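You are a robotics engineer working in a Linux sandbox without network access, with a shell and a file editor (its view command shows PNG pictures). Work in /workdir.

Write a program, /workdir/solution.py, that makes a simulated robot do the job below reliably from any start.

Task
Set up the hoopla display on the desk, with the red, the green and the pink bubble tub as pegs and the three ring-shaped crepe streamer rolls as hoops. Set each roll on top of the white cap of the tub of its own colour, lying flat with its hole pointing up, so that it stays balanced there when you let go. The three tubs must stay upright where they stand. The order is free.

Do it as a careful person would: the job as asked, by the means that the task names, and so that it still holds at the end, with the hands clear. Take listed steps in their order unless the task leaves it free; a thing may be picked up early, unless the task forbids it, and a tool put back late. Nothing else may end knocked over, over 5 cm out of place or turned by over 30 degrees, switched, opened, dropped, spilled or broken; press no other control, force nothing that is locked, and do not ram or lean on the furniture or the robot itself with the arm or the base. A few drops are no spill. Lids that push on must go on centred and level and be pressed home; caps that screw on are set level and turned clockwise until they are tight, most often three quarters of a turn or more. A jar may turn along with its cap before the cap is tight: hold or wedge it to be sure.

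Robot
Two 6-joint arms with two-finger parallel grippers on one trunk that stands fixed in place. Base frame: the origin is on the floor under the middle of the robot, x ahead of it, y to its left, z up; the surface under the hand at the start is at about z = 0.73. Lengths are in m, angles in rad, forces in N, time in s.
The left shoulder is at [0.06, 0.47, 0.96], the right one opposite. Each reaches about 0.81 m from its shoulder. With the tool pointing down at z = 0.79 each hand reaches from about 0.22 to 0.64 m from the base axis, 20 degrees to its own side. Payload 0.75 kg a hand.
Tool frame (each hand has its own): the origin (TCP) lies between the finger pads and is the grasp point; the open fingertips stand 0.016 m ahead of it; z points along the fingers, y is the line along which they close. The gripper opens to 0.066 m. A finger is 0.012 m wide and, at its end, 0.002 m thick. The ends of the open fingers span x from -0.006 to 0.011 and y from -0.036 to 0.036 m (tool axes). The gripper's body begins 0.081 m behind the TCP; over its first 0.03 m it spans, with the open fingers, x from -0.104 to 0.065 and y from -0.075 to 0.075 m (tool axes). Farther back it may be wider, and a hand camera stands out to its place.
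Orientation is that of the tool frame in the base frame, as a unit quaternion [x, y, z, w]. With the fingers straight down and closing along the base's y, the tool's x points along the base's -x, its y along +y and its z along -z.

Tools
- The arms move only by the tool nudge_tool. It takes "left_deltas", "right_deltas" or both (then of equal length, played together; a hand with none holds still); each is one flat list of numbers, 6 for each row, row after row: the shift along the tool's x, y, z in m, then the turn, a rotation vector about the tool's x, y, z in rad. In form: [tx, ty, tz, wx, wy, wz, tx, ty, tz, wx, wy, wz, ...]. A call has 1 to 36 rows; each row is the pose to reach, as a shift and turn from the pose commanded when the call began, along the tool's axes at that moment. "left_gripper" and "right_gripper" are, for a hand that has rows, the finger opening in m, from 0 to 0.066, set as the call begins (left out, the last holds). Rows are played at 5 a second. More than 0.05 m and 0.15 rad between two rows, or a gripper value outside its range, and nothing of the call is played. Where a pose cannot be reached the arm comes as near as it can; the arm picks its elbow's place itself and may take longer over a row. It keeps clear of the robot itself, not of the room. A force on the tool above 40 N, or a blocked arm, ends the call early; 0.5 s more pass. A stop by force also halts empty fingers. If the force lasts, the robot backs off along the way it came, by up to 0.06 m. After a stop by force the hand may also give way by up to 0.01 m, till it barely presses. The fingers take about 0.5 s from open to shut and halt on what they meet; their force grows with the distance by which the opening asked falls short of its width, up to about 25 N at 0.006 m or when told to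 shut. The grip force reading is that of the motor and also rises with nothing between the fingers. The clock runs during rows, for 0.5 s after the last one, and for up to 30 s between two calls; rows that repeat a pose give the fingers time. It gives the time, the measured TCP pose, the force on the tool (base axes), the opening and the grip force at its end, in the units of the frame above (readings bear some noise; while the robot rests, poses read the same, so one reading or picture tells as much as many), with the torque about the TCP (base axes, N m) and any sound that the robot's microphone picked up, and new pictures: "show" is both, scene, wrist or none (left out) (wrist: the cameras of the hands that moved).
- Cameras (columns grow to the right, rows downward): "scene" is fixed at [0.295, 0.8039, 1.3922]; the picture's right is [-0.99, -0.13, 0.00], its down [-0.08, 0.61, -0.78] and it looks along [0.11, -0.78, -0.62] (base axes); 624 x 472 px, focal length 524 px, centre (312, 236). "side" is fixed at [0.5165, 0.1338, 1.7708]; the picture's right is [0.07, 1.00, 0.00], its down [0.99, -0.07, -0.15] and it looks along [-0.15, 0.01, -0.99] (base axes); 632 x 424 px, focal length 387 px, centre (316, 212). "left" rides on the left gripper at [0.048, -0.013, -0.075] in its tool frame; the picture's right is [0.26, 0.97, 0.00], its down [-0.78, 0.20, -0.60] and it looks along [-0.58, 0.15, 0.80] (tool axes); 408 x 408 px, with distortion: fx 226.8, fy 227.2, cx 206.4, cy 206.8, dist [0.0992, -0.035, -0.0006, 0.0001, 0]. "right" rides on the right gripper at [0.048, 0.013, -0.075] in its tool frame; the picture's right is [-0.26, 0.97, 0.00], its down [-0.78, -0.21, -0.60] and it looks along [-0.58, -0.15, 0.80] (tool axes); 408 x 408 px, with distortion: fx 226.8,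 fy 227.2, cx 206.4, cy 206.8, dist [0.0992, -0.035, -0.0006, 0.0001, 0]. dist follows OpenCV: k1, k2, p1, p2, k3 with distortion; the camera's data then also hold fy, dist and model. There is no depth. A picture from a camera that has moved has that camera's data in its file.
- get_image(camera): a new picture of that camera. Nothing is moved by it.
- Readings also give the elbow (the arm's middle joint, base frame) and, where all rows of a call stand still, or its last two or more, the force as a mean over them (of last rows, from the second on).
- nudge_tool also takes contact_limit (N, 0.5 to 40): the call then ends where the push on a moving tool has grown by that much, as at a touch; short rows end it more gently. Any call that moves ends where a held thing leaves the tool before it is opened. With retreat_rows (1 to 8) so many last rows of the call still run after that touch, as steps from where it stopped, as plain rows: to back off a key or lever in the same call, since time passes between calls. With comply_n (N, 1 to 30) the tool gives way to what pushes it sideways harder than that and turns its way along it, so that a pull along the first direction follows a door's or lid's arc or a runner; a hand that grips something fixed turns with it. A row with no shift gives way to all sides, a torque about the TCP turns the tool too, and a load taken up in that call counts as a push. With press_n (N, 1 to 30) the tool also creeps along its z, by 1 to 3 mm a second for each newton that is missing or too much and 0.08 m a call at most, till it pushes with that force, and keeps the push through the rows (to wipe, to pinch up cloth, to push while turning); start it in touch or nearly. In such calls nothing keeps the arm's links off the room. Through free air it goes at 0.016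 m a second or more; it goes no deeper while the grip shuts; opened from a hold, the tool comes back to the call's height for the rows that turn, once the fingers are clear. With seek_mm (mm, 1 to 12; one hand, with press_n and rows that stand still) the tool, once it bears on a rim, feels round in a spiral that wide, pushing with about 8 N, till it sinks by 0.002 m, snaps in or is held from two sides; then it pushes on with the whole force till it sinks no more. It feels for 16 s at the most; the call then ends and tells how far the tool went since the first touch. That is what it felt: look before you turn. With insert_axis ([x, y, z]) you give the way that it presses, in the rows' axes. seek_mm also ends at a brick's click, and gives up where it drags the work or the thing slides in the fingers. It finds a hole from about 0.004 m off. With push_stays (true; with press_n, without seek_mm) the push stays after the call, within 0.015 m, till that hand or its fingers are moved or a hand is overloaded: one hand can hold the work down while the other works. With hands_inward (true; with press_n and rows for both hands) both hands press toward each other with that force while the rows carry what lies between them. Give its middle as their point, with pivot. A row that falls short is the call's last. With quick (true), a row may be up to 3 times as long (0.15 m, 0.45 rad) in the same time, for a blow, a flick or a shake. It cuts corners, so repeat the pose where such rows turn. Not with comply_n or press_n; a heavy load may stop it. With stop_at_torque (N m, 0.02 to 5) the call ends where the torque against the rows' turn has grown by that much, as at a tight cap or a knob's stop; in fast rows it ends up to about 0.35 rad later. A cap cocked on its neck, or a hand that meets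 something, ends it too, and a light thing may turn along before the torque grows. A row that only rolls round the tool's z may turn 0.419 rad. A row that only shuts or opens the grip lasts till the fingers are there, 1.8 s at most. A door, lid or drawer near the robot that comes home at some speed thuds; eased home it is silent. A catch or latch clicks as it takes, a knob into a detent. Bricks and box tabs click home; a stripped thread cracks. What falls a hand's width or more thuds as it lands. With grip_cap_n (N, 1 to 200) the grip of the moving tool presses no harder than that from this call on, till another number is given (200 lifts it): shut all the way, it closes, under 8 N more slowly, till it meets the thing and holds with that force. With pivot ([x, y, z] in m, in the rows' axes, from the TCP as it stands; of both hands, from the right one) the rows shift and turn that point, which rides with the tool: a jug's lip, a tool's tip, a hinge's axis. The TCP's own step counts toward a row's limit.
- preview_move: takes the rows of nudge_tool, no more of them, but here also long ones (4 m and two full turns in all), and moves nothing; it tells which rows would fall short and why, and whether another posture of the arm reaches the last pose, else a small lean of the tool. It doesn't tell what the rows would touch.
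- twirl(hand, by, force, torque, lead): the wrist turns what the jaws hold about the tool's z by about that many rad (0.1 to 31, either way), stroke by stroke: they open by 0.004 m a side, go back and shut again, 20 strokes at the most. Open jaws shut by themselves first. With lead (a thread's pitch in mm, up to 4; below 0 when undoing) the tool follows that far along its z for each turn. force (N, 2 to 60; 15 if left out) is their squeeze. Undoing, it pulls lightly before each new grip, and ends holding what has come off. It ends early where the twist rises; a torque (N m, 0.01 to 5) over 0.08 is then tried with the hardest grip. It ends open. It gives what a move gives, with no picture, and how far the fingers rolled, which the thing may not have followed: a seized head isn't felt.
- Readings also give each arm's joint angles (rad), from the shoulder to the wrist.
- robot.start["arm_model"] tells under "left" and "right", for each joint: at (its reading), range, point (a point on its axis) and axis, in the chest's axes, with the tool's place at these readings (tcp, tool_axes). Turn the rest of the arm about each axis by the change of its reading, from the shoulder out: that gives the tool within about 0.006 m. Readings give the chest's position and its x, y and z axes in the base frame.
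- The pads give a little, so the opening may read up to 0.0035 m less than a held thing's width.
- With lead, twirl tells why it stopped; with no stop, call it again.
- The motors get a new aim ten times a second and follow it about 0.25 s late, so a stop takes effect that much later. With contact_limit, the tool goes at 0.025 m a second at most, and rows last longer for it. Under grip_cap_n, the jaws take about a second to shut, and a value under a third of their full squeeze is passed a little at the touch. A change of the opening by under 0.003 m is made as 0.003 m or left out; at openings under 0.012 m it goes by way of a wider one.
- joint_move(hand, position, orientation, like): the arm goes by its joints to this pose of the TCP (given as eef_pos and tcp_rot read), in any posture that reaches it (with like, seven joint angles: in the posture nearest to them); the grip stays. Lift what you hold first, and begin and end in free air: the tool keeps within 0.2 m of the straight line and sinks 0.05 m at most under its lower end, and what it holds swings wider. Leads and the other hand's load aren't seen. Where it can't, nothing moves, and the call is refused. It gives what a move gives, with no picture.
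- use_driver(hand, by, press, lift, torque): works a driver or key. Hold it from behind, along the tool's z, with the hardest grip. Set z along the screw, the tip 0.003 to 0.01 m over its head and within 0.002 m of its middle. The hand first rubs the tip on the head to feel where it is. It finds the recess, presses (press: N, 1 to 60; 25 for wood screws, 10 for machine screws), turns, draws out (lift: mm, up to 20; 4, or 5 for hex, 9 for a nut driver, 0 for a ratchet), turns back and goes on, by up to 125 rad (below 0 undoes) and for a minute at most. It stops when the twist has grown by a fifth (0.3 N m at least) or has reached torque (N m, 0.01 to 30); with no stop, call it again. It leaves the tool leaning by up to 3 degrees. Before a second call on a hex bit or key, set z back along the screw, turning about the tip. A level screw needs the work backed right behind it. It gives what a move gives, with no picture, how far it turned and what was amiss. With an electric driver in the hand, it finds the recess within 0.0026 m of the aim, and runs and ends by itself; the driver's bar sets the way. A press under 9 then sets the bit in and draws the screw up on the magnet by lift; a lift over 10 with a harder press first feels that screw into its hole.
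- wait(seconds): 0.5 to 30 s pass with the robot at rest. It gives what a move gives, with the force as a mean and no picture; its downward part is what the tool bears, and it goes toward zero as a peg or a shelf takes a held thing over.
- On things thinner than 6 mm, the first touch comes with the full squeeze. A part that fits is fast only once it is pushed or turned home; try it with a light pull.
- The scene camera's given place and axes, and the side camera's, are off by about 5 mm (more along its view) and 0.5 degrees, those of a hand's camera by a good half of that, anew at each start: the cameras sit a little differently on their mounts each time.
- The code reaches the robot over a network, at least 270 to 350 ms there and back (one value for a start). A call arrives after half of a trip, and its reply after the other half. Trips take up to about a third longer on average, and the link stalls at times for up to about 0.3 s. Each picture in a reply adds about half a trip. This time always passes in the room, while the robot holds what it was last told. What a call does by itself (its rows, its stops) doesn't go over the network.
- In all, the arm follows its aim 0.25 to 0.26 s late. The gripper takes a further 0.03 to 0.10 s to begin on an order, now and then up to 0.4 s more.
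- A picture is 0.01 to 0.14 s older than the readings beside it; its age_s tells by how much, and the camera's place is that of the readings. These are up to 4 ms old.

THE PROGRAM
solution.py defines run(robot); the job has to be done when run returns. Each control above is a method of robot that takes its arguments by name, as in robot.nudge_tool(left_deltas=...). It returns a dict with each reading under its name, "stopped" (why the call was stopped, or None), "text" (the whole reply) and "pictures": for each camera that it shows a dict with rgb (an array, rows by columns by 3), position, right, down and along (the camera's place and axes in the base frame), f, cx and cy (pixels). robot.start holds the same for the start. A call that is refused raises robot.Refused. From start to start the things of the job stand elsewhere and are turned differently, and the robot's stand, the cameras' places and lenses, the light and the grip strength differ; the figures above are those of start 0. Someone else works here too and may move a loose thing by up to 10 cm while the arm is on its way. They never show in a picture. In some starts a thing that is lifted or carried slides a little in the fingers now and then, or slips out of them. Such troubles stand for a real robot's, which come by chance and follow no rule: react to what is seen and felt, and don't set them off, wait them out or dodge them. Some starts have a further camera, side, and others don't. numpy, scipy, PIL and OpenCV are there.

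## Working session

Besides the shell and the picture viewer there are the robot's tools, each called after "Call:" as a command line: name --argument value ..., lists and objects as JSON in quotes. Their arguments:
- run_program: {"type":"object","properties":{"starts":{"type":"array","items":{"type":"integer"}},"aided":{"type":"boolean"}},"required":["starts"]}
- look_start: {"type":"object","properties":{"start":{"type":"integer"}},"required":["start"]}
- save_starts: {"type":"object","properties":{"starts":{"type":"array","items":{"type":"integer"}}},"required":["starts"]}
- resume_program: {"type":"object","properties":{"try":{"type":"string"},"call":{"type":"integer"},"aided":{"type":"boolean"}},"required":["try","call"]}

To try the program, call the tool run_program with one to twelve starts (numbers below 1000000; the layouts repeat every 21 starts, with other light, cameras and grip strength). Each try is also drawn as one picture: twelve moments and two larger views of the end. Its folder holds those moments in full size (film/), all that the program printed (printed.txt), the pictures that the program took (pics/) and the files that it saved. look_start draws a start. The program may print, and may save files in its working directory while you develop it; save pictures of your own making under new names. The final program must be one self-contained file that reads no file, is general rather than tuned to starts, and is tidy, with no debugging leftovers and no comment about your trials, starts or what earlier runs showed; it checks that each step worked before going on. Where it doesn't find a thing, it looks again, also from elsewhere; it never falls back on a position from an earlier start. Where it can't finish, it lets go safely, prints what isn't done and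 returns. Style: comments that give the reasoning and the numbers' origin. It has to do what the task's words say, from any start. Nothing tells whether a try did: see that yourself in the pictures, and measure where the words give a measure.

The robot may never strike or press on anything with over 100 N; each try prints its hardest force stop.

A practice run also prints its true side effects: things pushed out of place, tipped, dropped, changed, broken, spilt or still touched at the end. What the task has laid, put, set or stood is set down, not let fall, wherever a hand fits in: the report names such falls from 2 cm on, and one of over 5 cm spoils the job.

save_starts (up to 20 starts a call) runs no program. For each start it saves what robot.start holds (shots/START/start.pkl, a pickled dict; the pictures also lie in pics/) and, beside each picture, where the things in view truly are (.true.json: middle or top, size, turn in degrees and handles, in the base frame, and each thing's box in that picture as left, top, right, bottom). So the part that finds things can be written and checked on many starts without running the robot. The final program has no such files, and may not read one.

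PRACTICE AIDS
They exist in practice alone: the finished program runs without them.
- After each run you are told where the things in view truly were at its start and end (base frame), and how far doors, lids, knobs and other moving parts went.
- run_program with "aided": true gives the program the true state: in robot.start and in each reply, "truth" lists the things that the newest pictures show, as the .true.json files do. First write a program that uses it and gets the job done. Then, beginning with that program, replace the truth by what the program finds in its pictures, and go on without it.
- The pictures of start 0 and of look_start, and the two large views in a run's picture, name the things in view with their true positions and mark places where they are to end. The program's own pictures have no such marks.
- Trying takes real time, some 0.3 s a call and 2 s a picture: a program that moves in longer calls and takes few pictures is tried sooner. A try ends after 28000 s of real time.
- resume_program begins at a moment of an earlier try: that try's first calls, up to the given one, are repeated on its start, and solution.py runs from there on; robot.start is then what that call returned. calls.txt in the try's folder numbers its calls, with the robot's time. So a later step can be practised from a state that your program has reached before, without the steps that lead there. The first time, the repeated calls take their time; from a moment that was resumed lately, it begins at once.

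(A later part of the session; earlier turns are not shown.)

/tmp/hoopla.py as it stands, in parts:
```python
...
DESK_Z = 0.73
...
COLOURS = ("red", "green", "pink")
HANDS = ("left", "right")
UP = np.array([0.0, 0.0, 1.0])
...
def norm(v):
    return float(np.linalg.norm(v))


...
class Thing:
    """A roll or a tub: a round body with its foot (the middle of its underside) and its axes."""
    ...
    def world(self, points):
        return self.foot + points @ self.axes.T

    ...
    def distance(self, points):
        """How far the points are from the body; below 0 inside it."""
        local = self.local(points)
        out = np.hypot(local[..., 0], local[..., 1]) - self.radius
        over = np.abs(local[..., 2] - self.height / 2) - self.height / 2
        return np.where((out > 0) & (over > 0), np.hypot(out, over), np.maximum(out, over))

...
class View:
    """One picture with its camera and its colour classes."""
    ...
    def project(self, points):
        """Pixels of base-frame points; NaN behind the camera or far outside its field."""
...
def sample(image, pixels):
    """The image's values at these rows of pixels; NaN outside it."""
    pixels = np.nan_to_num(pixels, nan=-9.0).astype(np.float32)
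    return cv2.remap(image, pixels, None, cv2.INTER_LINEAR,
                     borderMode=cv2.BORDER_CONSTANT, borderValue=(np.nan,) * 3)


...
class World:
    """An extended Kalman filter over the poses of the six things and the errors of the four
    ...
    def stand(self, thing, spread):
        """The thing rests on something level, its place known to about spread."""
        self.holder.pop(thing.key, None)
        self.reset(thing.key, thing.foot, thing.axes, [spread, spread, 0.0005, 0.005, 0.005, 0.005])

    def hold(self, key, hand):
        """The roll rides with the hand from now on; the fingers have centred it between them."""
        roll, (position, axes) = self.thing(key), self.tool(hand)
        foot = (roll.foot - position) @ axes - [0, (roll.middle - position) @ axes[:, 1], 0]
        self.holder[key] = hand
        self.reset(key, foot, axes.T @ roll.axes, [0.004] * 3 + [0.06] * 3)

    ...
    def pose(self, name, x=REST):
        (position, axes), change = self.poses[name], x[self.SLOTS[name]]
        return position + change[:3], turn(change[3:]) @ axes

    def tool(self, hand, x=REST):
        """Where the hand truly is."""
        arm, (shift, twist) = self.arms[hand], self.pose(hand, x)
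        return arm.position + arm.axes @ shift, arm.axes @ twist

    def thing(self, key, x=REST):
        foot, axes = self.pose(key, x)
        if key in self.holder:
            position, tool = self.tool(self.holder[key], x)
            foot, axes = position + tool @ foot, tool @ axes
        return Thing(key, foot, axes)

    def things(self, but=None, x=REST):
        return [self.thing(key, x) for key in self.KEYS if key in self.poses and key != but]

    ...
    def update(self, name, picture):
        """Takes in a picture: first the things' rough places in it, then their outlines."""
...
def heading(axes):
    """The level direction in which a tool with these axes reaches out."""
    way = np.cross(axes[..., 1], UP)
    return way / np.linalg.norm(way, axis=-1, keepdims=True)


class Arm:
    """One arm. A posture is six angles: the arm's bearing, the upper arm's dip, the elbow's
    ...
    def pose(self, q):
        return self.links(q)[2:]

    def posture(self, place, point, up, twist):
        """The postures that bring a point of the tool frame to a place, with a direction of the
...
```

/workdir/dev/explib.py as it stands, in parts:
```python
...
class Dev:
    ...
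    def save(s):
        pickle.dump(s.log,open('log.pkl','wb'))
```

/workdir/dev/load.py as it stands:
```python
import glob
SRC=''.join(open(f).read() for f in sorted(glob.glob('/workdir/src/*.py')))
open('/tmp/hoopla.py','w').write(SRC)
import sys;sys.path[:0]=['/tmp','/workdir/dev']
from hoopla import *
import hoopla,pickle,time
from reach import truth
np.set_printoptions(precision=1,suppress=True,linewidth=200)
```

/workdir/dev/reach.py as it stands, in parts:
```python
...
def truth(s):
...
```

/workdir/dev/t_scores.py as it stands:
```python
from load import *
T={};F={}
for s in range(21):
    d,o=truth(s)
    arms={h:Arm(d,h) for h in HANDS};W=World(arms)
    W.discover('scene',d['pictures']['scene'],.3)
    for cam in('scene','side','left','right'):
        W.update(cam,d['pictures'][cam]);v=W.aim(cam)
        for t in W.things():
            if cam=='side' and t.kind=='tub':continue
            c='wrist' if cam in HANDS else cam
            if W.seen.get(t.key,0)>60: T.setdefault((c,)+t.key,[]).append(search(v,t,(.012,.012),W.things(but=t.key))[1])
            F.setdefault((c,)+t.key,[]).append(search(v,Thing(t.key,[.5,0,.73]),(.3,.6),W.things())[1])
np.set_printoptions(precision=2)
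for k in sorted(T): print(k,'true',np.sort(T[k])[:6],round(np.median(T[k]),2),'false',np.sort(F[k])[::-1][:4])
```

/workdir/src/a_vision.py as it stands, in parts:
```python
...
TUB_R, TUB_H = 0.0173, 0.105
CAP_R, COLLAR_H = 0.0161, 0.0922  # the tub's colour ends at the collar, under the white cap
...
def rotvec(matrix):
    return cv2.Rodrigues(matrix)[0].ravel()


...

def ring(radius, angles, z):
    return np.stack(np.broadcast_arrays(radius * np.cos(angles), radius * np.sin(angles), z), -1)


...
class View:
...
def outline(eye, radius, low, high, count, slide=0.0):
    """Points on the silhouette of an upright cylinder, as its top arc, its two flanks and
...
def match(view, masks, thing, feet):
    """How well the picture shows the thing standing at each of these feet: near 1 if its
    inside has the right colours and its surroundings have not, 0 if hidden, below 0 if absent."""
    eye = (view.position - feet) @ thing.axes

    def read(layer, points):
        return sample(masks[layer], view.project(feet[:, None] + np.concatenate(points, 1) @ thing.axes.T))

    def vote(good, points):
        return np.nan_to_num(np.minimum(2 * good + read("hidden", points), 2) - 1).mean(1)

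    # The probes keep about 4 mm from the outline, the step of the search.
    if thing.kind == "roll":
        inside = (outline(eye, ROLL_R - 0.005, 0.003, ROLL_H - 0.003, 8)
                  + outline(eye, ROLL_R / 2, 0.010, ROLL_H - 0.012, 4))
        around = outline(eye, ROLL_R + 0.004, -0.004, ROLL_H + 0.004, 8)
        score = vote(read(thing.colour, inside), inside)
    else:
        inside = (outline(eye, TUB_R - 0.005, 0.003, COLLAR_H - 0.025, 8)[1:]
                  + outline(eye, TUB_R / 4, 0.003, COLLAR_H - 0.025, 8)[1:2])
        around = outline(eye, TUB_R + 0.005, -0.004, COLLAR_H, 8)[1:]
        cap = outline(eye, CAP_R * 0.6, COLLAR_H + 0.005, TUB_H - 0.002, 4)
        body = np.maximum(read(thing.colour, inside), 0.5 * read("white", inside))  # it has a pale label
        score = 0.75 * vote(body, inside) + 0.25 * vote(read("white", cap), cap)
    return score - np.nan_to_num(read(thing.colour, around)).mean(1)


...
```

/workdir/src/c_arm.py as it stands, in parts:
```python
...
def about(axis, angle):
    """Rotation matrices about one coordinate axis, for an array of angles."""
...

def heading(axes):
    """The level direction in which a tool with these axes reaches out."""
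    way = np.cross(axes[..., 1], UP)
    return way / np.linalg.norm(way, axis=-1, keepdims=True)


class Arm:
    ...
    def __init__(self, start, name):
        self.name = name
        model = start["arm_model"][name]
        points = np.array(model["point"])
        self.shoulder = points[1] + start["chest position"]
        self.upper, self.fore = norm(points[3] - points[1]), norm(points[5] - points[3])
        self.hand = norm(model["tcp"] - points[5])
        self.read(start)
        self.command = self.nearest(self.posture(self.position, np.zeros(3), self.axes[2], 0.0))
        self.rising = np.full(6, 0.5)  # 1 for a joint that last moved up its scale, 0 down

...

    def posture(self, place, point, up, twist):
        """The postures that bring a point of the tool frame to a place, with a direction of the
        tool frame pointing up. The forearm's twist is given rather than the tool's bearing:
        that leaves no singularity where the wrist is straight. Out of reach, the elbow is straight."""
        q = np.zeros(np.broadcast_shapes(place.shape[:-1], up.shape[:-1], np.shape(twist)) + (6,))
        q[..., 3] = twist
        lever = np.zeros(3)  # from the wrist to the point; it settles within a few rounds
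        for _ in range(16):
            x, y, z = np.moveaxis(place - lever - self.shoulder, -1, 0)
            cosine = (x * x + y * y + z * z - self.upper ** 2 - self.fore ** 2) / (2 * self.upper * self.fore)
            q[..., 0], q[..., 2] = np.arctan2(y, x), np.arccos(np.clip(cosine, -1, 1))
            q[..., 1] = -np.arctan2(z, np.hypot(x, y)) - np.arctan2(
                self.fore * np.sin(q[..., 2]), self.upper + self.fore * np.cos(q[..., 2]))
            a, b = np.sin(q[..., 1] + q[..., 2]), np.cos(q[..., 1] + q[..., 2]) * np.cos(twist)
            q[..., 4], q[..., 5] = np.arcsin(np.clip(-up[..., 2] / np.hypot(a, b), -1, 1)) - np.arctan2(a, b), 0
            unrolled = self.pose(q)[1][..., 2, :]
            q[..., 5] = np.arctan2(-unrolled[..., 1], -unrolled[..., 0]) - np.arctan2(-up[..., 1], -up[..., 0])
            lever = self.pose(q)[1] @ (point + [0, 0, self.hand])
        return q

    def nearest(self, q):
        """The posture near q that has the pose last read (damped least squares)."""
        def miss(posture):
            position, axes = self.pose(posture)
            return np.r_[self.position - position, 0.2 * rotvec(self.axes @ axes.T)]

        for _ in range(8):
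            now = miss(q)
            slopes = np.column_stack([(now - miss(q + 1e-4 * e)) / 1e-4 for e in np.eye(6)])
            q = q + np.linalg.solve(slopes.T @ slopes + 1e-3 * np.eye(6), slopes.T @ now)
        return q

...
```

```bash
cd /workdir; python - <<'EOF'
s=open('src/a_vision.py').read()
old=s[s.index("        inside = (outline(eye, TUB_R - 0.005"):s.index("    return score - np.nan_to_num")]
new='''        # The tub's near side, below and above its pale label, and the top of its cap.
        angles = np.arctan2(eye[:, 1:2], eye[:, 0:1]) + [-0.75, -0.25, 0.25, 0.75]
        inside = [ring(TUB_R, angles, z) for z in (0.007, 0.014, 0.021, 0.067, 0.075, 0.083)]
        around = outline(eye, TUB_R + 0.005, -0.004, COLLAR_H, 8)[1:]
        cap = outline(eye, CAP_R * 0.6, COLLAR_H + 0.005, TUB_H - 0.002, 4)
        score = 0.75 * vote(read(thing.colour, inside), inside) + 0.25 * vote(read("white", cap), cap)
'''
open('src/a_vision.py','w').write(s.replace(old,new))
EOF
cd dev; python t_scores.py | grep tub
```

```text
('scene', 'green', 'tub') true [0.74 0.74 0.94 0.97 0.97 0.98] 1.0 false [0.24 0.23 0.11 0.08]
('scene', 'pink', 'tub') true [0.85 0.86 0.97 0.99 0.99 1.  ] 1.0 false [0.36 0.28 0.2  0.14]
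('scene', 'red', 'tub') true [0.59 0.7  0.75 0.88 0.89 0.96] 0.98 false [ 0.2   0.03 -0.01 -0.04]
('wrist', 'green', 'tub') true [0.75 0.84 0.89 1.   1.   1.  ] 0.95 false [ 0.79  0.26  0.04 -0.02]
('wrist', 'pink', 'tub') true [0.79 0.89 0.97 0.98 1.   1.  ] 1.0 false [0.48 0.15 0.12 0.03]
('wrist', 'red', 'tub') true [0.79 0.85 0.92 0.94 0.96 0.97] 0.93 false [-0.51 -0.68 -1.   -1.  ]
```

```bash
cd /workdir; cat > src/d_plan.py <<'EOF'
# ---------------------------------------------------------------- planning

def box(low, high):
    """Points through a box, close enough together that no tub fits between them."""
    ticks = [np.linspace(a, b, int((b - a) / 0.025) + 2) for a, b in zip(low, high)]
    return np.array(list(itertools.product(*ticks)))


# The open hand in the tool frame, from the data sheet and from the fixed cameras' pictures.
FINGERS = np.concatenate([np.linspace([x, side * 0.036, 0.016], [root, side * 0.06, -0.04], 6)
                          for x, root in ((-0.006, -0.022), (0.011, 0.025)) for side in (-1, 1)])
HAND_BODY = np.concatenate([box((-0.022, -0.06, -0.081), (0.025, 0.06, -0.04)),  # the fingers' roots
                            box((-0.035, -0.075, -0.125), (0.035, 0.075, -0.081)),  # their rail
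                            box((0.03, -0.03, -0.10), (0.065, 0.03, -0.065)),  # the camera
                            box((-0.104, -0.03, -0.15), (-0.035, 0.03, -0.081)),  # the motor
                            box((-0.035, -0.035, -0.23), (0.035, 0.035, -0.125))])  # the wrist
PLATE_X, PLATE_Z = 0.19, 0.833  # front edge and top of the plate that the arms stand on

GRIP_H = 0.029  # the TCP over a held roll's foot: the fingertips end 12 mm above its underside
# The hand leans forward. Its camera then sees the tub beyond a held roll, and far tubs are in reach.
LEANS = np.radians([15, 21, 27, 33, 39, 45])
TWISTS = np.array([0, -0.3, 0.3, -0.6, 0.6, -0.9, 0.9])
# Ways in, as (back, up) from the goal in m. They start above the loaded tubs and go only outward
# and down, so that no joint reverses. The fingers slide round a roll from behind, where they
# have room to spare, rather than come down past its rim.
PICK_WAY = ((0.07, 0.18), (0.055, 0.09), (0.04, 0.05), (0.03, 0.022), (0.0, 0.0))
PLACE_WAY = ((0.05, 0.08), (0.02, 0.04), (0.004, 0.014), (0.0, 0.0))
CRUISE_Z = 0.945  # at this height of the TCP a held roll clears a loaded tub by over 3 cm
RELAY = 8.0  # the cost of setting a roll down on the way, to take it again
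HOPELESS = 1000.0


class Approach:
    """How a hand comes to a roll's place: the direction of its tool frame that is to point up, the
    point of that frame that goes GRIP_H over the place, and the forearm's twist. up and twist
    may be arrays, to weigh many approaches at once."""

    def __init__(self, world, hand, up, twist, point=np.zeros(3)):
        self.world, self.hand, self.up, self.twist, self.point = world, hand, up, twist, point

    @classmethod
    def leaning(cls, world, hand, lean, twist):
        return cls(world, hand, np.stack([-np.sin(lean), 0 * lean, -np.cos(lean)], -1), twist)

    @classmethod
    def holding(cls, world, key, twist):
        foot, axes = world.pose(key)
        return cls(world, world.holder[key], axes[:, 2], twist, foot + axes[:, 2] * GRIP_H)

    def postures(self, foot, way):
        """The postures along a way to this place, with the hand's error allowed for."""
        arm, (shift, error) = self.world.arms[self.hand], self.world.pose(self.hand)
        grip = shift + error @ self.point, self.up @ error.T, self.twist
        ahead = heading(arm.pose(arm.posture(foot + UP * GRIP_H, *grip))[1] @ error)
        return np.stack([arm.posture(foot + UP * (GRIP_H + rise) - ahead * back, *grip) for back, rise in way], -2)

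    def miss(self, foot, leg):
        """How far the hand is from a station on its way: ahead, to the left and above."""
        position, axes = self.world.tool(self.hand)
        offset, ahead = position + axes @ self.point - foot - UP * GRIP_H, heading(axes)
        return np.array([offset @ ahead + leg[0], offset @ np.cross(UP, ahead), offset[2] - leg[1]])

    def weigh(self, foot, way, obstacles):
        """What the posture costs, and what passing each of the obstacles costs, by their keys."""
        q = self.postures(foot, way)
        q = np.concatenate([q, (q[..., 1:, :] + q[..., :-1, :]) / 2], -2)
        (position, axes), (shift, error) = self.world.arms[self.hand].pose(q), self.world.pose(self.hand)
        shape = shift + np.concatenate([FINGERS, HAND_BODY]) @ error.T
        points = position[..., None, :] + shape @ np.swapaxes(axes, -1, -2)

        def crowding(gaps, wanted=0.03):
            gap = gaps.min((-2, -1))
            return (np.maximum(wanted - gap, 0) / 0.008) ** 2 + np.where(gap < 0.003, HOPELESS, 0)

        # With the elbow straighter than 0.7 rad, friction alone can read as a 40 N push.
        straightest, tightest = q[..., 2].min(-1), q[..., 2].max(-1)
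        level = (axes @ (self.up @ error.T)[..., None, :, None])[..., 2, 0].min(-1) > 0.9999
        cost = ((np.maximum(0.85 - straightest, 0) / 0.1) ** 2 + (self.twist / 0.6) ** 2
                + ((np.arccos(-self.up[..., 2]) - np.radians(32)) / np.radians(15)) ** 2
                + np.where((straightest < 0.45) | (tightest > 2.6) | ~level, HOPELESS, 0)
                + crowding(np.maximum(points[..., 0] - PLATE_X, points[..., 2] - PLATE_Z), 0.02)
                + crowding(points[..., len(FINGERS):, 2] - DESK_Z, 0.035))
        return cost, {name: crowding(thing.distance(points)) for name, thing in obstacles.items()}

    def cost(self, foot, way, but):
        """The whole cost among the things as they stand now, but for the roll that is handled."""
        cost, passing = self.weigh(foot, way, {thing.key: thing for thing in self.world.things(but)})
        return cost + sum(passing.values())


def cap(world, colour):
    return world.thing((colour, "tub")).foot + UP * TUB_H


def choose_pick(world, colours):
    """The first pick of the best order: the roll's key and the approach. A roll is set down with
    the hand and the lean that took it, and rolls on the desk or on their tubs are in the way of others."""
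    obstacles = {thing.key: thing for thing in world.things()}
    obstacles.update({(colour, "placed"): Thing((colour, "roll"), cap(world, colour)) for colour in colours})
    tables = {}
    for hand, colour in itertools.product(HANDS, colours):
        approaches = Approach.leaning(world, hand, LEANS[:, None], TWISTS)
        tables[hand, colour, "pick"] = approaches.weigh(obstacles[colour, "roll"].foot, PICK_WAY, obstacles)
        tables[hand, colour, "place"] = approaches.weigh(cap(world, colour), PLACE_WAY, obstacles)

    def costs(colour, step, before):
        absent = {(c, "roll" if c in before else "placed") for c in colours} | {(colour, "roll")}
        return np.array([cost + sum(passing[name] for name in passing if name not in absent)
                         for cost, passing in (tables[hand, colour, step] for hand in HANDS)])

    def best(colour, before):
        pick, place = costs(colour, "pick", before), costs(colour, "place", before)
        total = pick + np.minimum(place.min(2, keepdims=True), place.min() + RELAY)
        return total.min(), np.unravel_index(total.argmin(), total.shape)

    def order_cost(order):  # a hopeless step goes last
        return sum(best(colour, order[:i])[0] * 0.99 ** i for i, colour in enumerate(order))

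    colour = min(itertools.permutations(colours), key=order_cost)[0]
    cost, (hand, lean, twist) = best(colour, ())
    return (colour, "roll"), Approach.leaning(world, HANDS[hand], LEANS[lean], TWISTS[twist]), cost


def choose_spot(world, key, spots):
    """Of these free spots on the desk, the best one to set the held roll down on and take it from again."""
    spots = np.array(spots)[:, None]
    cost = Approach.holding(world, key, 0.0).cost(spots, PICK_WAY, key)[:, 0]
    if (key[0], "tub") in world.poses:
        onward = [Approach.leaning(world, hand, LEANS, 0.0).cost(spots, PICK_WAY, key)
                  + Approach.leaning(world, hand, LEANS[:, None], TWISTS).cost(cap(world, key[0]), PLACE_WAY, key).min(1)
                  for hand in HANDS]
        cost = cost + np.minimum(np.min(onward, (0, 2)), HOPELESS / 2)
    return spots[cost.argmin(), 0], cost.min()


EOF
cat > dev/t_plan.py <<'EOF'
from load import *
import io
def mk(s):
    d,o=truth(s);arms={h:Arm(d,h) for h in HANDS};W=World(arms)
    for (k,c),xy in o.items(): W.stand(Thing((c,k),np.r_[xy,DESK_Z]),.003)
    return W
def gaps(A,foot,way,key):
    q=A.postures(foot,way);q=np.concatenate([q,(q[1:]+q[:-1])/2]);p,R=A.world.arms[A.hand].pose(q)
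    pts=p[:,None]+np.concatenate([FINGERS,HAND_BODY])@R.transpose(0,2,1)
    g=min((t.distance(pts).min(),t.key) for t in A.world.things(key) if not(t.key==(key[0],'tub') and way is PLACE_WAY))
    off=np.degrees(np.arctan2(*heading(R[len(way)-1])[1::-1])-q[len(way)-1,0])
    return f'gap {g[0]*1000:3.0f} {g[1][0][0]}{g[1][1][0]} plate {np.maximum(pts[...,0]-PLATE_X,pts[...,2]-PLATE_Z).min()*1000:3.0f} bend {q[:,2].min():.2f} off {off:4.0f}'
def play(W,verbose=True):
    todo=list(COLOURS);out=[]
    for _ in range(6):
        if not todo:break
        key,A,cost=choose_pick(W,todo);lean=np.degrees(np.arccos(-A.up[2]));foot=W.thing(key).foot
        line=f'   {key[0]:5s} {A.hand:5s} lean {lean:.0f} cost {cost:6.1f} | tw {A.twist:4.1f} {gaps(A,foot,PICK_WAY,key)}'
        arm=W.arms[A.hand];arm.position,arm.axes=arm.pose(A.postures(foot,PICK_WAY)[-1]);W.hold(key,A.hand)
        c=Approach.holding(W,key,TWISTS).cost(cap(W,key[0]),PLACE_WAY,key);B=Approach.holding(W,key,TWISTS[c.argmin()])
        direct=True
        if c.min()>RELAY:
            sp=[np.r_[x,y,DESK_Z] for x in np.arange(.34,.6,.04) for y in np.arange(-.28,.29,.04)]
            sp=[p for p in sp if min(norm((t.foot-p)[:2]) for t in W.things(key))>.1]
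            t0=time.time();p,c2=choose_spot(W,key,sp)
            if c2+RELAY<c.min(): direct=False;line+=f' RELAY {p*100} {c2:.1f} vs {c.min():.1f} ({time.time()-t0:.1f}s)';W.stand(Thing(key,p),.003)
        if direct:
            line+=f' | tw {B.twist:4.1f} {c.min():5.1f} {gaps(B,cap(W,key[0]),PLACE_WAY,key)}';W.stand(Thing(key,cap(W,key[0])),.003);todo.remove(key[0])
        out.append((cost,direct))
        if verbose:print(line)
    return out,todo
if __name__=='__main__':
    for s in range(21):
        t0=time.time();print(s);play(mk(s))
    print(time.time()-t0)
EOF
cd dev; python t_plan.py
```

```text
0
   red   left  lean 21 cost    2.2 | tw  0.0 gap  28 rt plate  70 bend 1.97 off    0 | tw  0.0   1.7 gap 245 gr plate  68 bend 2.35 off    0
   green left  lean 45 cost    3.2 | tw  0.0 gap  89 pt plate  53 bend 1.82 off    0 | tw  0.0   1.9 gap  94 pt plate 277 bend 0.87 off    0
   pink  right lean 33 cost    9.3 | tw  0.0 gap 205 pt plate 130 bend 1.59 off    0 RELAY [34. -8. 73.] 1.3 vs 1072.3 (0.9s)
   pink  left  lean 33 cost    1.3 | tw  0.0 gap 174 pt plate  29 bend 1.14 off    0 | tw  0.0   1.3 gap 110 gr plate 197 bend 1.19 off    0
1
   green left  lean 27 cost    1.5 | tw  0.0 gap  28 rt plate  58 bend 0.94 off    0 | tw  0.0   1.3 gap  72 rt plate 167 bend 1.09 off    0
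   red   left  lean 33 cost    1.3 | tw  0.0 gap  65 rt plate  69 bend 2.02 off    0 | tw  0.0   1.3 gap  88 gr plate  73 bend 1.82 off    0
   pink  right lean 33 cost    1.3 | tw  0.0 gap 116 pt plate  85 bend 1.79 off    0 | tw  0.0   1.3 gap 129 gr plate 248 bend 0.96 off    0
2
   pink  right lean 33 cost    1.3 | tw  0.0 gap 115 gr plate  98 bend 2.11 off   -0 | tw  0.0   1.3 gap 154 gr plate 271 bend 1.14 off   -0
   red   left  lean 21 cost    2.7 | tw -0.3 gap  26 rt plate 213 bend 0.96 off  -35 | tw  0.0   1.7 gap 190 gt plate  94 bend 1.63 off    0
   green right lean 45 cost    4.7 | tw  0.0 gap 127 pr plate 101 bend 1.77 off   -0 | tw  0.0   3.4 gap 110 rr plate 213 bend 0.73 off    0
3
   pink  right lean 33 cost    1.3 | tw  0.0 gap  82 pt plate  64 bend 2.15 off    0 | tw  0.0   1.3 gap  61 gt plate 153 bend 1.65 off    0
   green right lean 27 cost    1.9 | tw -0.3 gap  27 gt plate  18 bend 1.79 off   -5 | tw  0.0   1.3 gap  31 pr plate 110 bend 1.54 off    0
   red   left  lean 15 cost    4.0 | tw -0.3 gap  62 rt plate  17 bend 1.86 off  -23 | tw  0.0   2.3 gap  84 gr plate  50 bend 1.28 off    0
4
   green left  lean 33 cost    1.3 | tw  0.0 gap  56 gt plate  39 bend 1.45 off    0 | tw  0.0   1.3 gap  71 rt plate 157 bend 1.09 off    0
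   pink  right lean 33 cost    1.3 | tw  0.0 gap  61 pt plate 163 bend 1.53 off    0 | tw  0.0   1.3 gap 104 gr plate 250 bend 0.95 off    0
   red   left  lean 21 cost    7.3 | tw -0.3 gap  12 rt plate 190 bend 1.41 off  -24 | tw  0.0   1.7 gap 101 gr plate 133 bend 1.61 off    0
5
   red   left  lean 27 cost    1.8 | tw  0.3 gap  27 gt plate 116 bend 0.93 off   23 | tw  0.0   1.3 gap  89 gr plate  57 bend 2.16 off    0
   pink  right lean 39 cost    1.7 | tw  0.0 gap 189 pt plate  56 bend 2.02 off    0 | tw  0.0   1.5 gap  69 gt plate 219 bend 0.87 off    0
   green right lean 39 cost    9.5 | tw  0.0 gap  33 rr plate  20 bend 1.11 off    0 RELAY [34. -4. 73.] 1.5 vs 1053.3 (0.7s)
   green left  lean 33 cost    1.3 | tw  0.0 gap  68 rr plate  29 bend 1.34 off    0 | tw  0.0   1.3 gap  62 pr plate 197 bend 1.10 off    0
6
   green right lean 33 cost    1.3 | tw  0.0 gap  41 rt plate  48 bend 1.62 off    0 | tw  0.0   1.3 gap  45 rt plate 180 bend 1.08 off    0
   pink  right lean 33 cost    1.3 | tw  0.0 gap 186 pt plate 190 bend 1.59 off    0 | tw  0.0   1.3 gap  67 gr plate 267 bend 0.87 off    0
   red   left  lean 33 cost    9.7 | tw  0.0 gap  92 gr plate 235 bend 0.81 off    0 RELAY [34. -8. 73.] 1.5 vs 1073.4 (0.7s)
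   red   right lean 33 cost    1.5 | tw  0.0 gap  81 rt plate  22 bend 1.82 off    0 | tw  0.3   1.5 gap  29 gr plate 161 bend 1.43 off   14
7
   red   left  lean 33 cost    1.3 | tw  0.0 gap 126 rt plate  48 bend 2.04 off    0 | tw  0.0   1.3 gap  76 gr plate 144 bend 1.24 off    0
   green right lean 45 cost    4.7 | tw  0.0 gap  21 pr plate  69 bend 1.63 off    0 | tw  0.0   2.1 gap  31 pt plate 249 bend 0.81 off    0
   pink  right lean 15 cost    6.6 | tw  0.3 gap 147 rr plate   7 bend 1.92 off   20 | tw  0.0   2.3 gap  72 gr plate 204 bend 0.96 off    0
8
   green left  lean 33 cost    1.6 | tw  0.0 gap  71 rt plate  45 bend 2.07 off    0 | tw  0.0   1.6 gap 108 rr plate 267 bend 0.79 off    0
   red   left  lean 33 cost    1.3 | tw  0.0 gap  40 gr plate 150 bend 1.51 off    0 | tw  0.0   1.3 gap 122 pr plate  65 bend 1.77 off   -0
   pink  right lean 27 cost    1.7 | tw  0.0 gap  60 rr plate  16 bend 1.81 off    0 | tw  0.0   1.3 gap 218 rr plate 230 bend 1.08 off    0
9
   red   left  lean 33 cost    1.3 | tw  0.0 gap  38 rt plate 190 bend 1.48 off   -0 | tw  0.0   1.3 gap 122 gr plate 156 bend 1.68 off    0
   green right lean 45 cost    3.6 | tw  0.0 gap 106 pt plate  45 bend 1.23 off    0 | tw  0.0   2.3 gap  29 pt plate 229 bend 0.79 off    0
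   pink  right lean 33 cost    1.3 | tw  0.0 gap 103 pt plate 188 bend 1.44 off    0 | tw  0.0   1.3 gap  37 gr plate 182 bend 1.14 off    0
10
   pink  right lean 33 cost    1.3 | tw  0.0 gap  64 gr plate  81 bend 2.00 off    0 | tw  0.0   1.3 gap 146 gr plate 238 bend 1.40 off    0
   green right lean 33 cost    6.2 | tw  0.6 gap  15 rt plate 145 bend 1.52 off   11 | tw  0.0   1.4 gap  93 pr plate 243 bend 0.81 off    0
   red   left  lean 33 cost    1.3 | tw  0.0 gap  57 rt plate 130 bend 1.12 off    0 | tw  0.0   1.3 gap 134 gr plate  91 bend 0.87 off    0
11
   pink  right lean 33 cost    1.3 | tw  0.0 gap  50 gr plate  34 bend 1.89 off    0 | tw  0.0   1.3 gap 198 gt plate 250 bend 1.05 off    0
   green right lean 21 cost   10.4 | tw  0.3 gap  43 rt plate  16 bend 1.48 off   22 RELAY [ 34. -12.  73.] 1.8 vs 1072.8 (0.6s)
   red   left  lean 21 cost    2.9 | tw -0.3 gap  24 rt plate 161 bend 1.29 off  -27 | tw  0.0   1.7 gap 139 gr plate  94 bend 1.44 off    0
   green left  lean 33 cost    1.7 | tw  0.3 gap  27 rr plate  20 bend 0.87 off   16 | tw  0.0   1.3 gap  79 rr plate 228 bend 0.87 off    0
12
   pink  right lean 27 cost    1.4 | tw  0.0 gap 101 gr plate  24 bend 2.23 off    0 | tw  0.0   1.3 gap  76 gt plate 298 bend 0.90 off    0
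   red   right lean 45 cost    3.7 | tw  0.0 gap  49 rt plate 131 bend 0.78 off    0 | tw  0.0   1.9 gap  45 gt plate 169 bend 1.45 off    0
   green right lean 39 cost    2.1 | tw  0.0 gap  31 rr plate 105 bend 1.78 off    0 | tw  0.0   1.9 gap  25 rr plate 209 bend 1.42 off    0
13
   red   right lean 33 cost    1.3 | tw  0.0 gap  74 pt plate 192 bend 0.85 off    0 | tw  0.0   1.3 gap 135 gr plate  35 bend 2.17 off    0
   green right lean 21 cost    2.3 | tw  0.0 gap  78 rr plate  18 bend 2.35 off    0 | tw  0.0   1.7 gap  41 pt plate 226 bend 1.33 off    0
   pink  right lean 33 cost    2.8 | tw -0.3 gap  27 pt plate 113 bend 2.00 off    4 | tw -0.6   2.4 gap  27 gr plate 149 bend 1.77 off  -23
14
   pink  right lean 39 cost    2.2 | tw  0.0 gap  60 gr plate  41 bend 1.73 off    0 | tw  0.0   2.0 gap  97 gt plate 264 bend 0.78 off    0
   green right lean 33 cost    1.3 | tw  0.0 gap  80 gt plate  52 bend 1.14 off    0 | tw  0.0   1.3 gap  87 pr plate 183 bend 0.93 off    0
   red   left  lean 21 cost    5.9 | tw  0.3 gap  15 rt plate 143 bend 1.39 off   24 | tw  0.0   1.7 gap 224 gr plate  96 bend 2.00 off    0
15
   green left  lean 33 cost    1.6 | tw  0.0 gap  87 rt plate  48 bend 1.71 off    0 | tw  0.0   1.6 gap  48 rt plate 265 bend 0.79 off    0
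   pink  left  lean 45 cost    4.0 | tw  0.0 gap 150 pt plate  60 bend 0.76 off    0 | tw  0.0   1.9 gap  30 gr plate 187 bend 1.21 off    0
   red   left  lean 33 cost    1.3 | tw  0.0 gap 147 rt plate  94 bend 2.11 off    0 | tw  0.0   1.3 gap  42 pr plate 184 bend 1.45 off    0
16
   green left  lean 21 cost    3.4 | tw  0.3 gap  26 gt plate  14 bend 0.82 off   39 | tw  0.0   1.7 gap 125 rt plate  89 bend 1.40 off    0
   pink  right lean 15 cost    4.2 | tw  0.3 gap  48 pt plate  15 bend 1.97 off   18 | tw  0.0   2.3 gap  88 gr plate 129 bend 1.44 off    0
   red   left  lean 21 cost    9.0 | tw  0.0 gap   9 rt plate  67 bend 1.88 off    0 | tw  0.0   1.7 gap 144 gr plate  32 bend 2.23 off    0
17
   red   left  lean 33 cost    1.3 | tw  0.0 gap  42 gt plate 172 bend 0.98 off    0 | tw  0.0   1.3 gap 131 gr plate  42 bend 1.89 off    0
   green right lean 33 cost    1.3 | tw  0.0 gap  72 rr plate  20 bend 1.79 off    0 | tw  0.0   1.3 gap 125 pt plate 196 bend 1.03 off    0
   pink  right lean 15 cost 1008.1 | tw  0.6 gap  88 pt plate   5 bend 2.39 off    8 | tw  0.0   2.3 gap 147 gr plate 157 bend 1.63 off    0
18
   pink  right lean 33 cost    1.3 | tw  0.0 gap 145 pt plate  34 bend 2.20 off    0 | tw  0.0   1.3 gap 202 gr plate 208 bend 1.34 off    0
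   green left  lean 45 cost    3.2 | tw  0.0 gap  39 rt plate 102 bend 1.48 off    0 | tw  0.0   1.9 gap  80 rt plate 249 bend 0.85 off    0
   red   left  lean 21 cost    2.9 | tw -0.3 gap  24 rt plate 214 bend 1.39 off  -24 | tw  0.0   1.7 gap 135 gr plate 166 bend 1.53 off    0
19
   red   right lean 33 cost    1.3 | tw  0.0 gap  39 rt plate 131 bend 0.94 off   -0 | tw  0.0   1.3 gap 186 gr plate  77 bend 1.14 off    0
   pink  right lean 33 cost    1.3 | tw  0.0 gap  37 gr plate 169 bend 1.55 off    0 | tw  0.0   1.3 gap 100 gt plate 282 bend 1.04 off   -0
   green right lean 33 cost    1.3 | tw  0.0 gap 149 gt plate  65 bend 1.93 off    0 | tw  0.0   1.3 gap  67 pr plate 252 bend 0.97 off    0
20
   red   left  lean 33 cost    1.3 | tw  0.0 gap  45 rt plate 153 bend 1.12 off    0 | tw  0.0   1.3 gap 173 gr plate  80 bend 1.35 off    0
   pink  right lean 33 cost    1.3 | tw  0.0 gap  98 pt plate  49 bend 2.33 off    0 | tw  0.0   1.3 gap 166 gr plate 195 bend 1.74 off    0
   green right lean 39 cost    1.7 | tw  0.0 gap  92 rr plate 105 bend 1.75 off    0 | tw  0.0   1.5 gap 123 rr plate 243 bend 0.91 off    0
1.103450059890747
```

```bash
cd /workdir; python - <<'EOF'
s=open('src/c_arm.py').read()
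old=s[s.index("    def posture(self"):s.index("    def nearest(self")]
new='''    def posture(self, place, point, up, ahead, swing):
        """The postures that bring a point of the tool frame to a place, with two directions of
        that frame pointing up and ahead; ahead is the arm's own bearing plus swing. The arguments
        may be arrays. Where a place is out of reach, the elbow comes out straight."""
        left = unit(np.cross(up, ahead))
        level = np.stack(np.broadcast_arrays(np.cross(left, up), left, up), -2)
        bearing = np.arctan2(*np.moveaxis(place - self.shoulder, -1, 0)[1::-1])
        for _ in range(12):  # the wrist's place and the arm's bearing depend a little on each other
            axes = about(2, bearing + swing) @ level
            x, y, z = np.moveaxis(place - axes @ (point + [0, 0, self.hand]) - self.shoulder, -1, 0)
            bearing, last = (bearing + 2 * np.arctan2(y, x)) / 3, bearing
        cosine = (x * x + y * y + z * z - self.upper ** 2 - self.fore ** 2) / (2 * self.upper * self.fore)
        bend = np.arccos(np.clip(cosine, -1, 1))
        dip = -np.arctan2(z, np.hypot(x, y)) - np.arctan2(self.fore * np.sin(bend), self.upper + self.fore * np.cos(bend))
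        wrist = about(1, -dip - bend) @ about(2, -last) @ axes @ self.TOOL.T
        twist = np.arctan(-wrist[..., 1, 0] / (wrist[..., 2, 0] + 1e-9))
        wrist = about(0, -twist) @ wrist
        return np.stack(np.broadcast_arrays(last, dip, bend, twist, np.arctan2(-wrist[..., 2, 0], wrist[..., 0, 0]),
                                            np.arctan2(-wrist[..., 1, 2], wrist[..., 1, 1])), -1)

'''
s=s.replace(old,new)
s=s.replace('''def heading(axes):
    """The level direction in which a tool with these axes reaches out."""
    way = np.cross(axes[..., 1], UP)
    return way / np.linalg.norm(way, axis=-1, keepdims=True)
''','''def heading(axes):
    """The level direction in which a tool with these axes reaches out."""
    return unit(np.cross(axes[..., 1], UP))
''')
s=s.replace('''        self.command = self.nearest(self.posture(self.position, np.zeros(3), self.axes[2], 0.0))
''','''        outward = (self.position - self.axes[:, 2] * self.hand - self.shoulder) @ self.axes
        self.command = self.posture(self.position, np.zeros(3), UP @ self.axes, outward, 0.0)
''')
open('src/c_arm.py','w').write(s)
s=open('src/a_vision.py').read()
s=s.replace('''def ring(''','''def unit(v):
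    return v / np.linalg.norm(v, axis=-1, keepdims=True)


def ring(''',1)
open('src/a_vision.py','w').write(s)

s=open('src/d_plan.py').read()
s=s.replace('''LEANS = np.radians([15, 21, 27, 33, 39, 45])
TWISTS = np.array([0, -0.3, 0.3, -0.6, 0.6, -0.9, 0.9])''','''LEANS = np.radians([6, 15, 21, 27, 33, 39, 45])
SWINGS = np.radians([0, -20, 20, -40, 40, -65, 65, -90, 90, -130, 130])''')
old=s[s.index("class Approach:"):s.index("    def miss(self")]
new='''class Approach:
    """How a hand comes to a roll's place: the direction of its tool frame that is to point up, the
    point of that frame that goes GRIP_H over the place, and how far the hand is swung round from
    the arm's own bearing. up and swing may be arrays, to weigh many approaches at once."""

    def __init__(self, world, hand, up, swing, point=np.zeros(3)):
        self.world, self.hand, self.up, self.swing, self.point = world, hand, up, swing, point
        self.lean = np.arccos(-up[..., 2])

    @classmethod
    def leaning(cls, world, hand, lean, swing):
        return cls(world, hand, np.stack([-np.sin(lean), 0 * lean, -np.cos(lean)], -1), swing)

    @classmethod
    def holding(cls, world, key, swing):
        foot, axes = world.pose(key)
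        return cls(world, world.holder[key], axes[:, 2], swing, foot + axes[:, 2] * GRIP_H)

    def postures(self, foot, way):
        """The postures along a way to this place, with the hand's error allowed for."""
        arm, (shift, error) = self.world.arms[self.hand], self.world.pose(self.hand)
        up = self.up @ error.T
        # A well-leant hand may have its wrist straight, and then can't swing at all: it is kept
        # exactly in the arm's plane, and only the tool's roll levels the fingers.
        planar = (self.swing == 0) & (self.lean > np.radians(18))
        ahead = np.where(np.expand_dims(planar, -1), UP, np.cross(error[:, 1], up))
        grip = shift + error @ self.point, up, ahead, self.swing
        forward = heading(arm.pose(arm.posture(foot + UP * GRIP_H, *grip))[1] @ error)
        return np.stack([arm.posture(foot + UP * (GRIP_H + rise) - forward * back, *grip) for back, rise in way], -2)

'''
s=s.replace(old,new)
old=s[s.index("        # With the elbow straighter"):s.index("                + crowding(np.maximum(points")]
new='''        # With the elbow bent by under 0.7 rad, friction alone can read as a 40 N push. A forearm
        # that twists far, or much along the way, is near its singular posture.
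        bend, twist = q[..., 2], q[..., 3]
        awkward = (bend.min(-1) < 0.45) | (bend.max(-1) > 2.6) | (np.ptp(twist, axis=-1) > 0.6)
        cost = ((np.maximum(0.85 - bend.min(-1), 0) / 0.1) ** 2 + (np.abs(twist).max(-1) / 0.7) ** 4
                + np.abs(self.swing) + np.where(awkward, HOPELESS, 0)
                + ((self.lean - np.radians(32)) / np.radians(10 if way is PLACE_WAY else 30)) ** 2
'''
s=s.replace(old,new).replace('TWISTS','SWINGS').replace('(hand, lean, twist)','(hand, lean, swing)').replace('SWINGS[twist]','SWINGS[swing]')
open('src/d_plan.py','w').write(s)
s=open('dev/t_plan.py').read().replace('TWISTS','SWINGS').replace('tw {A.twist:4.1f}','sw {np.degrees(A.swing):4.0f}').replace('tw {B.twist:4.1f}','sw {np.degrees(B.swing):4.0f}').replace("off {off:4.0f}","tw {q[:,3].min():4.1f} {q[:,3].max():4.1f}")
s=s.replace("arm.pose(A.postures(foot,PICK_WAY)[-1]);","arm.pose(A.postures(foot,PICK_WAY)[-1]);assert norm(A.miss(foot,(0,0)))<1e-4,A.miss(foot,(0,0));")
s=s.replace("    return W\n","    for a in arms.values():\n        p,R=a.pose(a.command);assert norm(p-a.position)<2e-4 and norm(rotvec(R.T@a.axes))<2e-3,(p-a.position,rotvec(R.T@a.axes),a.command)\n    return W\n")
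open('dev/t_plan.py','w').write(s)
EOF
cd dev; python t_plan.py | awk 'NF<3 || /RELAY/ || $6>3.2'
```

```text
0
   green left  lean 39 cost    3.4 | sw    0 gap  89 pt plate  58 bend 1.76 tw -0.0  0.0 | sw    0   3.4 gap 101 pt plate 292 bend 0.72 tw -0.0 -0.0
   pink  right lean 33 cost    9.3 | sw    0 gap 205 pt plate 130 bend 1.59 tw -0.0 -0.0 RELAY [34. -8. 73.] 1.3 vs 1072.3 (0.9s)
1
2
   green right lean 45 cost    5.1 | sw    0 gap 127 pr plate 101 bend 1.77 tw -0.0  0.0 | sw    0   4.3 gap 110 rr plate 213 bend 0.73 tw -0.0  0.0
3
   red   left  lean 33 cost    3.7 | sw -130 gap  74 rt plate  62 bend 1.11 tw -0.5 -0.4 | sw    0   1.3 gap  83 gr plate  43 bend 1.59 tw -0.0 -0.0
4
   red   left  lean 27 cost    3.3 | sw  -65 gap  39 rt plate 235 bend 1.30 tw -0.6 -0.5 | sw    0   1.5 gap 101 gr plate 128 bend 1.70 tw -0.0  0.0
5
   green left  lean 21 cost    5.1 | sw   90 gap  26 rt plate  16 bend 1.37 tw  0.4  0.5 | sw    0   2.5 gap  80 pt plate 210 bend 0.81 tw -0.0  0.0
6
   red   left  lean 39 cost    9.8 | sw    0 gap  94 gr plate 218 bend 0.94 tw -0.0 -0.0 RELAY [34. -8. 73.] 1.8 vs 1075.6 (0.8s)
7
   green right lean 45 cost    5.1 | sw    0 gap  21 pr plate  69 bend 1.63 tw -0.0  0.0 | sw    0   3.0 gap  31 pt plate 249 bend 0.81 tw -0.0 -0.0
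   pink  right lean 33 cost    3.7 | sw  130 gap  83 pt plate  51 bend 1.20 tw  0.4  0.5 | sw    0   1.3 gap  70 gr plate 183 bend 1.33 tw  0.0  0.0
8
9
   green right lean 45 cost    4.0 | sw    0 gap 106 pt plate  45 bend 1.23 tw -0.0  0.0 | sw    0   3.2 gap  29 pt plate 229 bend 0.79 tw  0.0  0.0
10
   green right lean 33 cost    5.1 | sw   40 gap  28 rt plate 173 bend 1.43 tw  0.5  0.9 | sw    0   1.4 gap  93 pr plate 243 bend 0.81 tw -0.0  0.0
11
   green right lean 15 cost   10.1 | sw   20 gap  35 rt plate  17 bend 1.39 tw  0.1  0.2 RELAY [ 34. -12.  73.] 1.6 vs 1075.1 (0.7s)
12
   red   right lean 45 cost    4.1 | sw    0 gap  49 rt plate 131 bend 0.78 tw  0.0  0.0 | sw    0   2.9 gap  45 gt plate 169 bend 1.45 tw  0.0  0.0
13
14
   red   left  lean 27 cost    3.3 | sw   65 gap  35 rt plate 137 bend 1.27 tw  0.5  0.6 | sw    0   1.5 gap 236 gr plate  90 bend 2.08 tw -0.0  0.0
15
   pink  left  lean 45 cost    4.4 | sw    0 gap 150 pt plate  60 bend 0.76 tw  0.0  0.0 | sw    0   2.9 gap  30 gr plate 187 bend 1.21 tw -0.0 -0.0
16
   red   left  lean 33 cost    3.7 | sw -130 gap  74 rt plate 150 bend 0.88 tw -0.4 -0.4 | sw    0   1.3 gap 174 gt plate  32 bend 2.38 tw -0.0  0.0
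   green left  lean 21 cost    4.2 | sw   40 gap  27 gt plate  13 bend 0.81 tw  0.3  0.3 | sw    0   2.3 gap  94 rr plate  89 bend 1.40 tw -0.0  0.0
   pink  right lean 27 cost    4.6 | sw   90 gap  44 pt plate  54 bend 1.80 tw  0.5  0.8 | sw    0   1.5 gap  93 gr plate 119 bend 1.64 tw -0.0 -0.0
17
   pink  right lean 33 cost    3.9 | sw  130 gap  68 pt plate  56 bend 1.73 tw  0.4  0.5 | sw    0   1.3 gap 156 gr plate 140 bend 1.89 tw -0.0  0.0
18
   green left  lean 45 cost    3.6 | sw    0 gap  39 rt plate 102 bend 1.48 tw -0.0  0.0 | sw    0   2.9 gap  80 rt plate 249 bend 0.85 tw -0.0 -0.0
19
20
1.2466199398040771
```

```bash
cd /workdir; cat > dev/t_desk.py <<'EOF'
from load import *
from PIL import Image
im=Image.new('RGB',(400*5,303*5))
for s in range(21):
    d,o=truth(s);v=View(d['pictures']['scene'])
    smooth=cv2.GaussianBlur(v.rgb,(0,0),.7);h,sa,va=np.moveaxis(cv2.cvtColor(smooth,cv2.COLOR_RGB2HSV),2,0)
    grad=np.hypot(cv2.Sobel(smooth,-1,1,0),cv2.Sobel(smooth,-1,0,1)).max(2)/8
    P=np.array([[x,y,.73] for x in np.arange(.36,.6,.02) for y in np.arange(-.25,.25,.02)])
    u=v.project(P)[None]
    print(s,'h',np.nanpercentile(sample(h,u),[20,50,80]),'s',np.nanpercentile(sample(sa,u),[20,50,80])*100,'v',np.nanpercentile(sample(va,u),[20,50,80])*100,'g',np.nanpercentile(sample(grad,u),[20,50,70])*100)
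    m=(((h>24)&(h<62)&(sa<.62))|(sa<.12))&(va>.55)&(grad<.03)
    a=v.rgb.copy();a[m]=a[m]*.5+[0,0,.5]
    im.paste(Image.fromarray((a*255).astype(np.uint8)).resize((400,303)),(s%5*400,s//5*303))
im.save('/workdir/m.png')
EOF
cd dev; python t_desk.py
```

```text
0 h [36.2 37.3 38.3] s [42.2 44.2 47.2] v [83.9 92.7 96.8] g [0.5 0.9 1.3]
1 h [41.1 42.3 44.2] s [37.6 39.6 42.6] v [81.  92.7 96.1] g [0.6 1.1 1.9]
2 h [36.7 37.5 38.7] s [43.2 45.7 47.8] v [86.7 92.6 95.8] g [0.3 0.6 0.9]
3 h [35.5 41.7 46.2] s [37.1 43.3 49.6] v [94.9 99.6 99.9] g [0.4 0.8 1.4]
4 h [39.9 41.2 43.2] s [35.4 40.8 43.6] v [85.4 91.7 94.4] g [0.4 0.7 1.1]
5 h [38.7 41.1 43.2] s [37.7 40.1 43. ] v [68.8 77.  82.5] g [0.4 0.8 1.2]
6 h [39.6 40.5 44. ] s [33.6 40.3 43.1] v [80.6 86.7 92.3] g [0.5 0.7 0.9]
7 h [35.9 37.5 43.1] s [34.1 41.2 43.8] v [93.3 99.1 99.9] g [0.3 0.6 1. ]
8 h [43.8 45.2 46.3] s [31.8 34.1 36.1] v [88.2 90.2 91.5] g [0.3 0.5 0.7]
9 h [33.6 34.3 35. ] s [47.  48.7 49.9] v [83.3 88.4 92. ] g [0.4 0.7 1. ]
10 h [33.8 35.3 36.6] s [44.1 47.2 50.4] v [75.  89.4 96.9] g [0.3 0.6 1. ]
11 h [38.1 39.9 41. ] s [37.8 39.6 43. ] v [87.7 94.6 96.5] g [0.4 0.6 0.9]
12 h [40.3 42.  43.1] s [38.1 40.8 43.7] v [72.5 82.6 87. ] g [0.5 0.7 0.9]
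13 h [46.4 48.9 51.9] s [38.1 40.8 43.1] v [99.5 99.8 99.9] g [0.4 0.6 0.7]
14 h [40.3 42.  48.7] s [35.1 38.2 41.1] v [88.4 94.5 99.2] g [0.4 0.7 1.3]
15 h [36.  37.2 41.3] s [42.7 45.5 47.8] v [91.8 99.1 99.9] g [0.3 0.5 0.7]
16 h [40.9 46.3 51.8] s [30.4 34.8 41. ] v [98.4 99.7 99.9] g [0.3 0.5 0.7]
17 h [36.9 37.8 38.7] s [37.8 41.9 43.8] v [86.9 91.  93.5] g [0.4 0.7 1.1]
18 h [38.  38.9 39.8] s [40.5 42.4 44.9] v [81.2 84.6 86.3] g [0.3 0.6 0.8]
19 h [39.1 40.2 41.5] s [43.  45.8 48.4] v [83.6 89.6 92.9] g [0.4 0.7 0.9]
20 h [38.  39.1 40. ] s [39.3 41.4 44.9] v [85.3 91.5 95.1] g [0.3 0.4 0.7]
```

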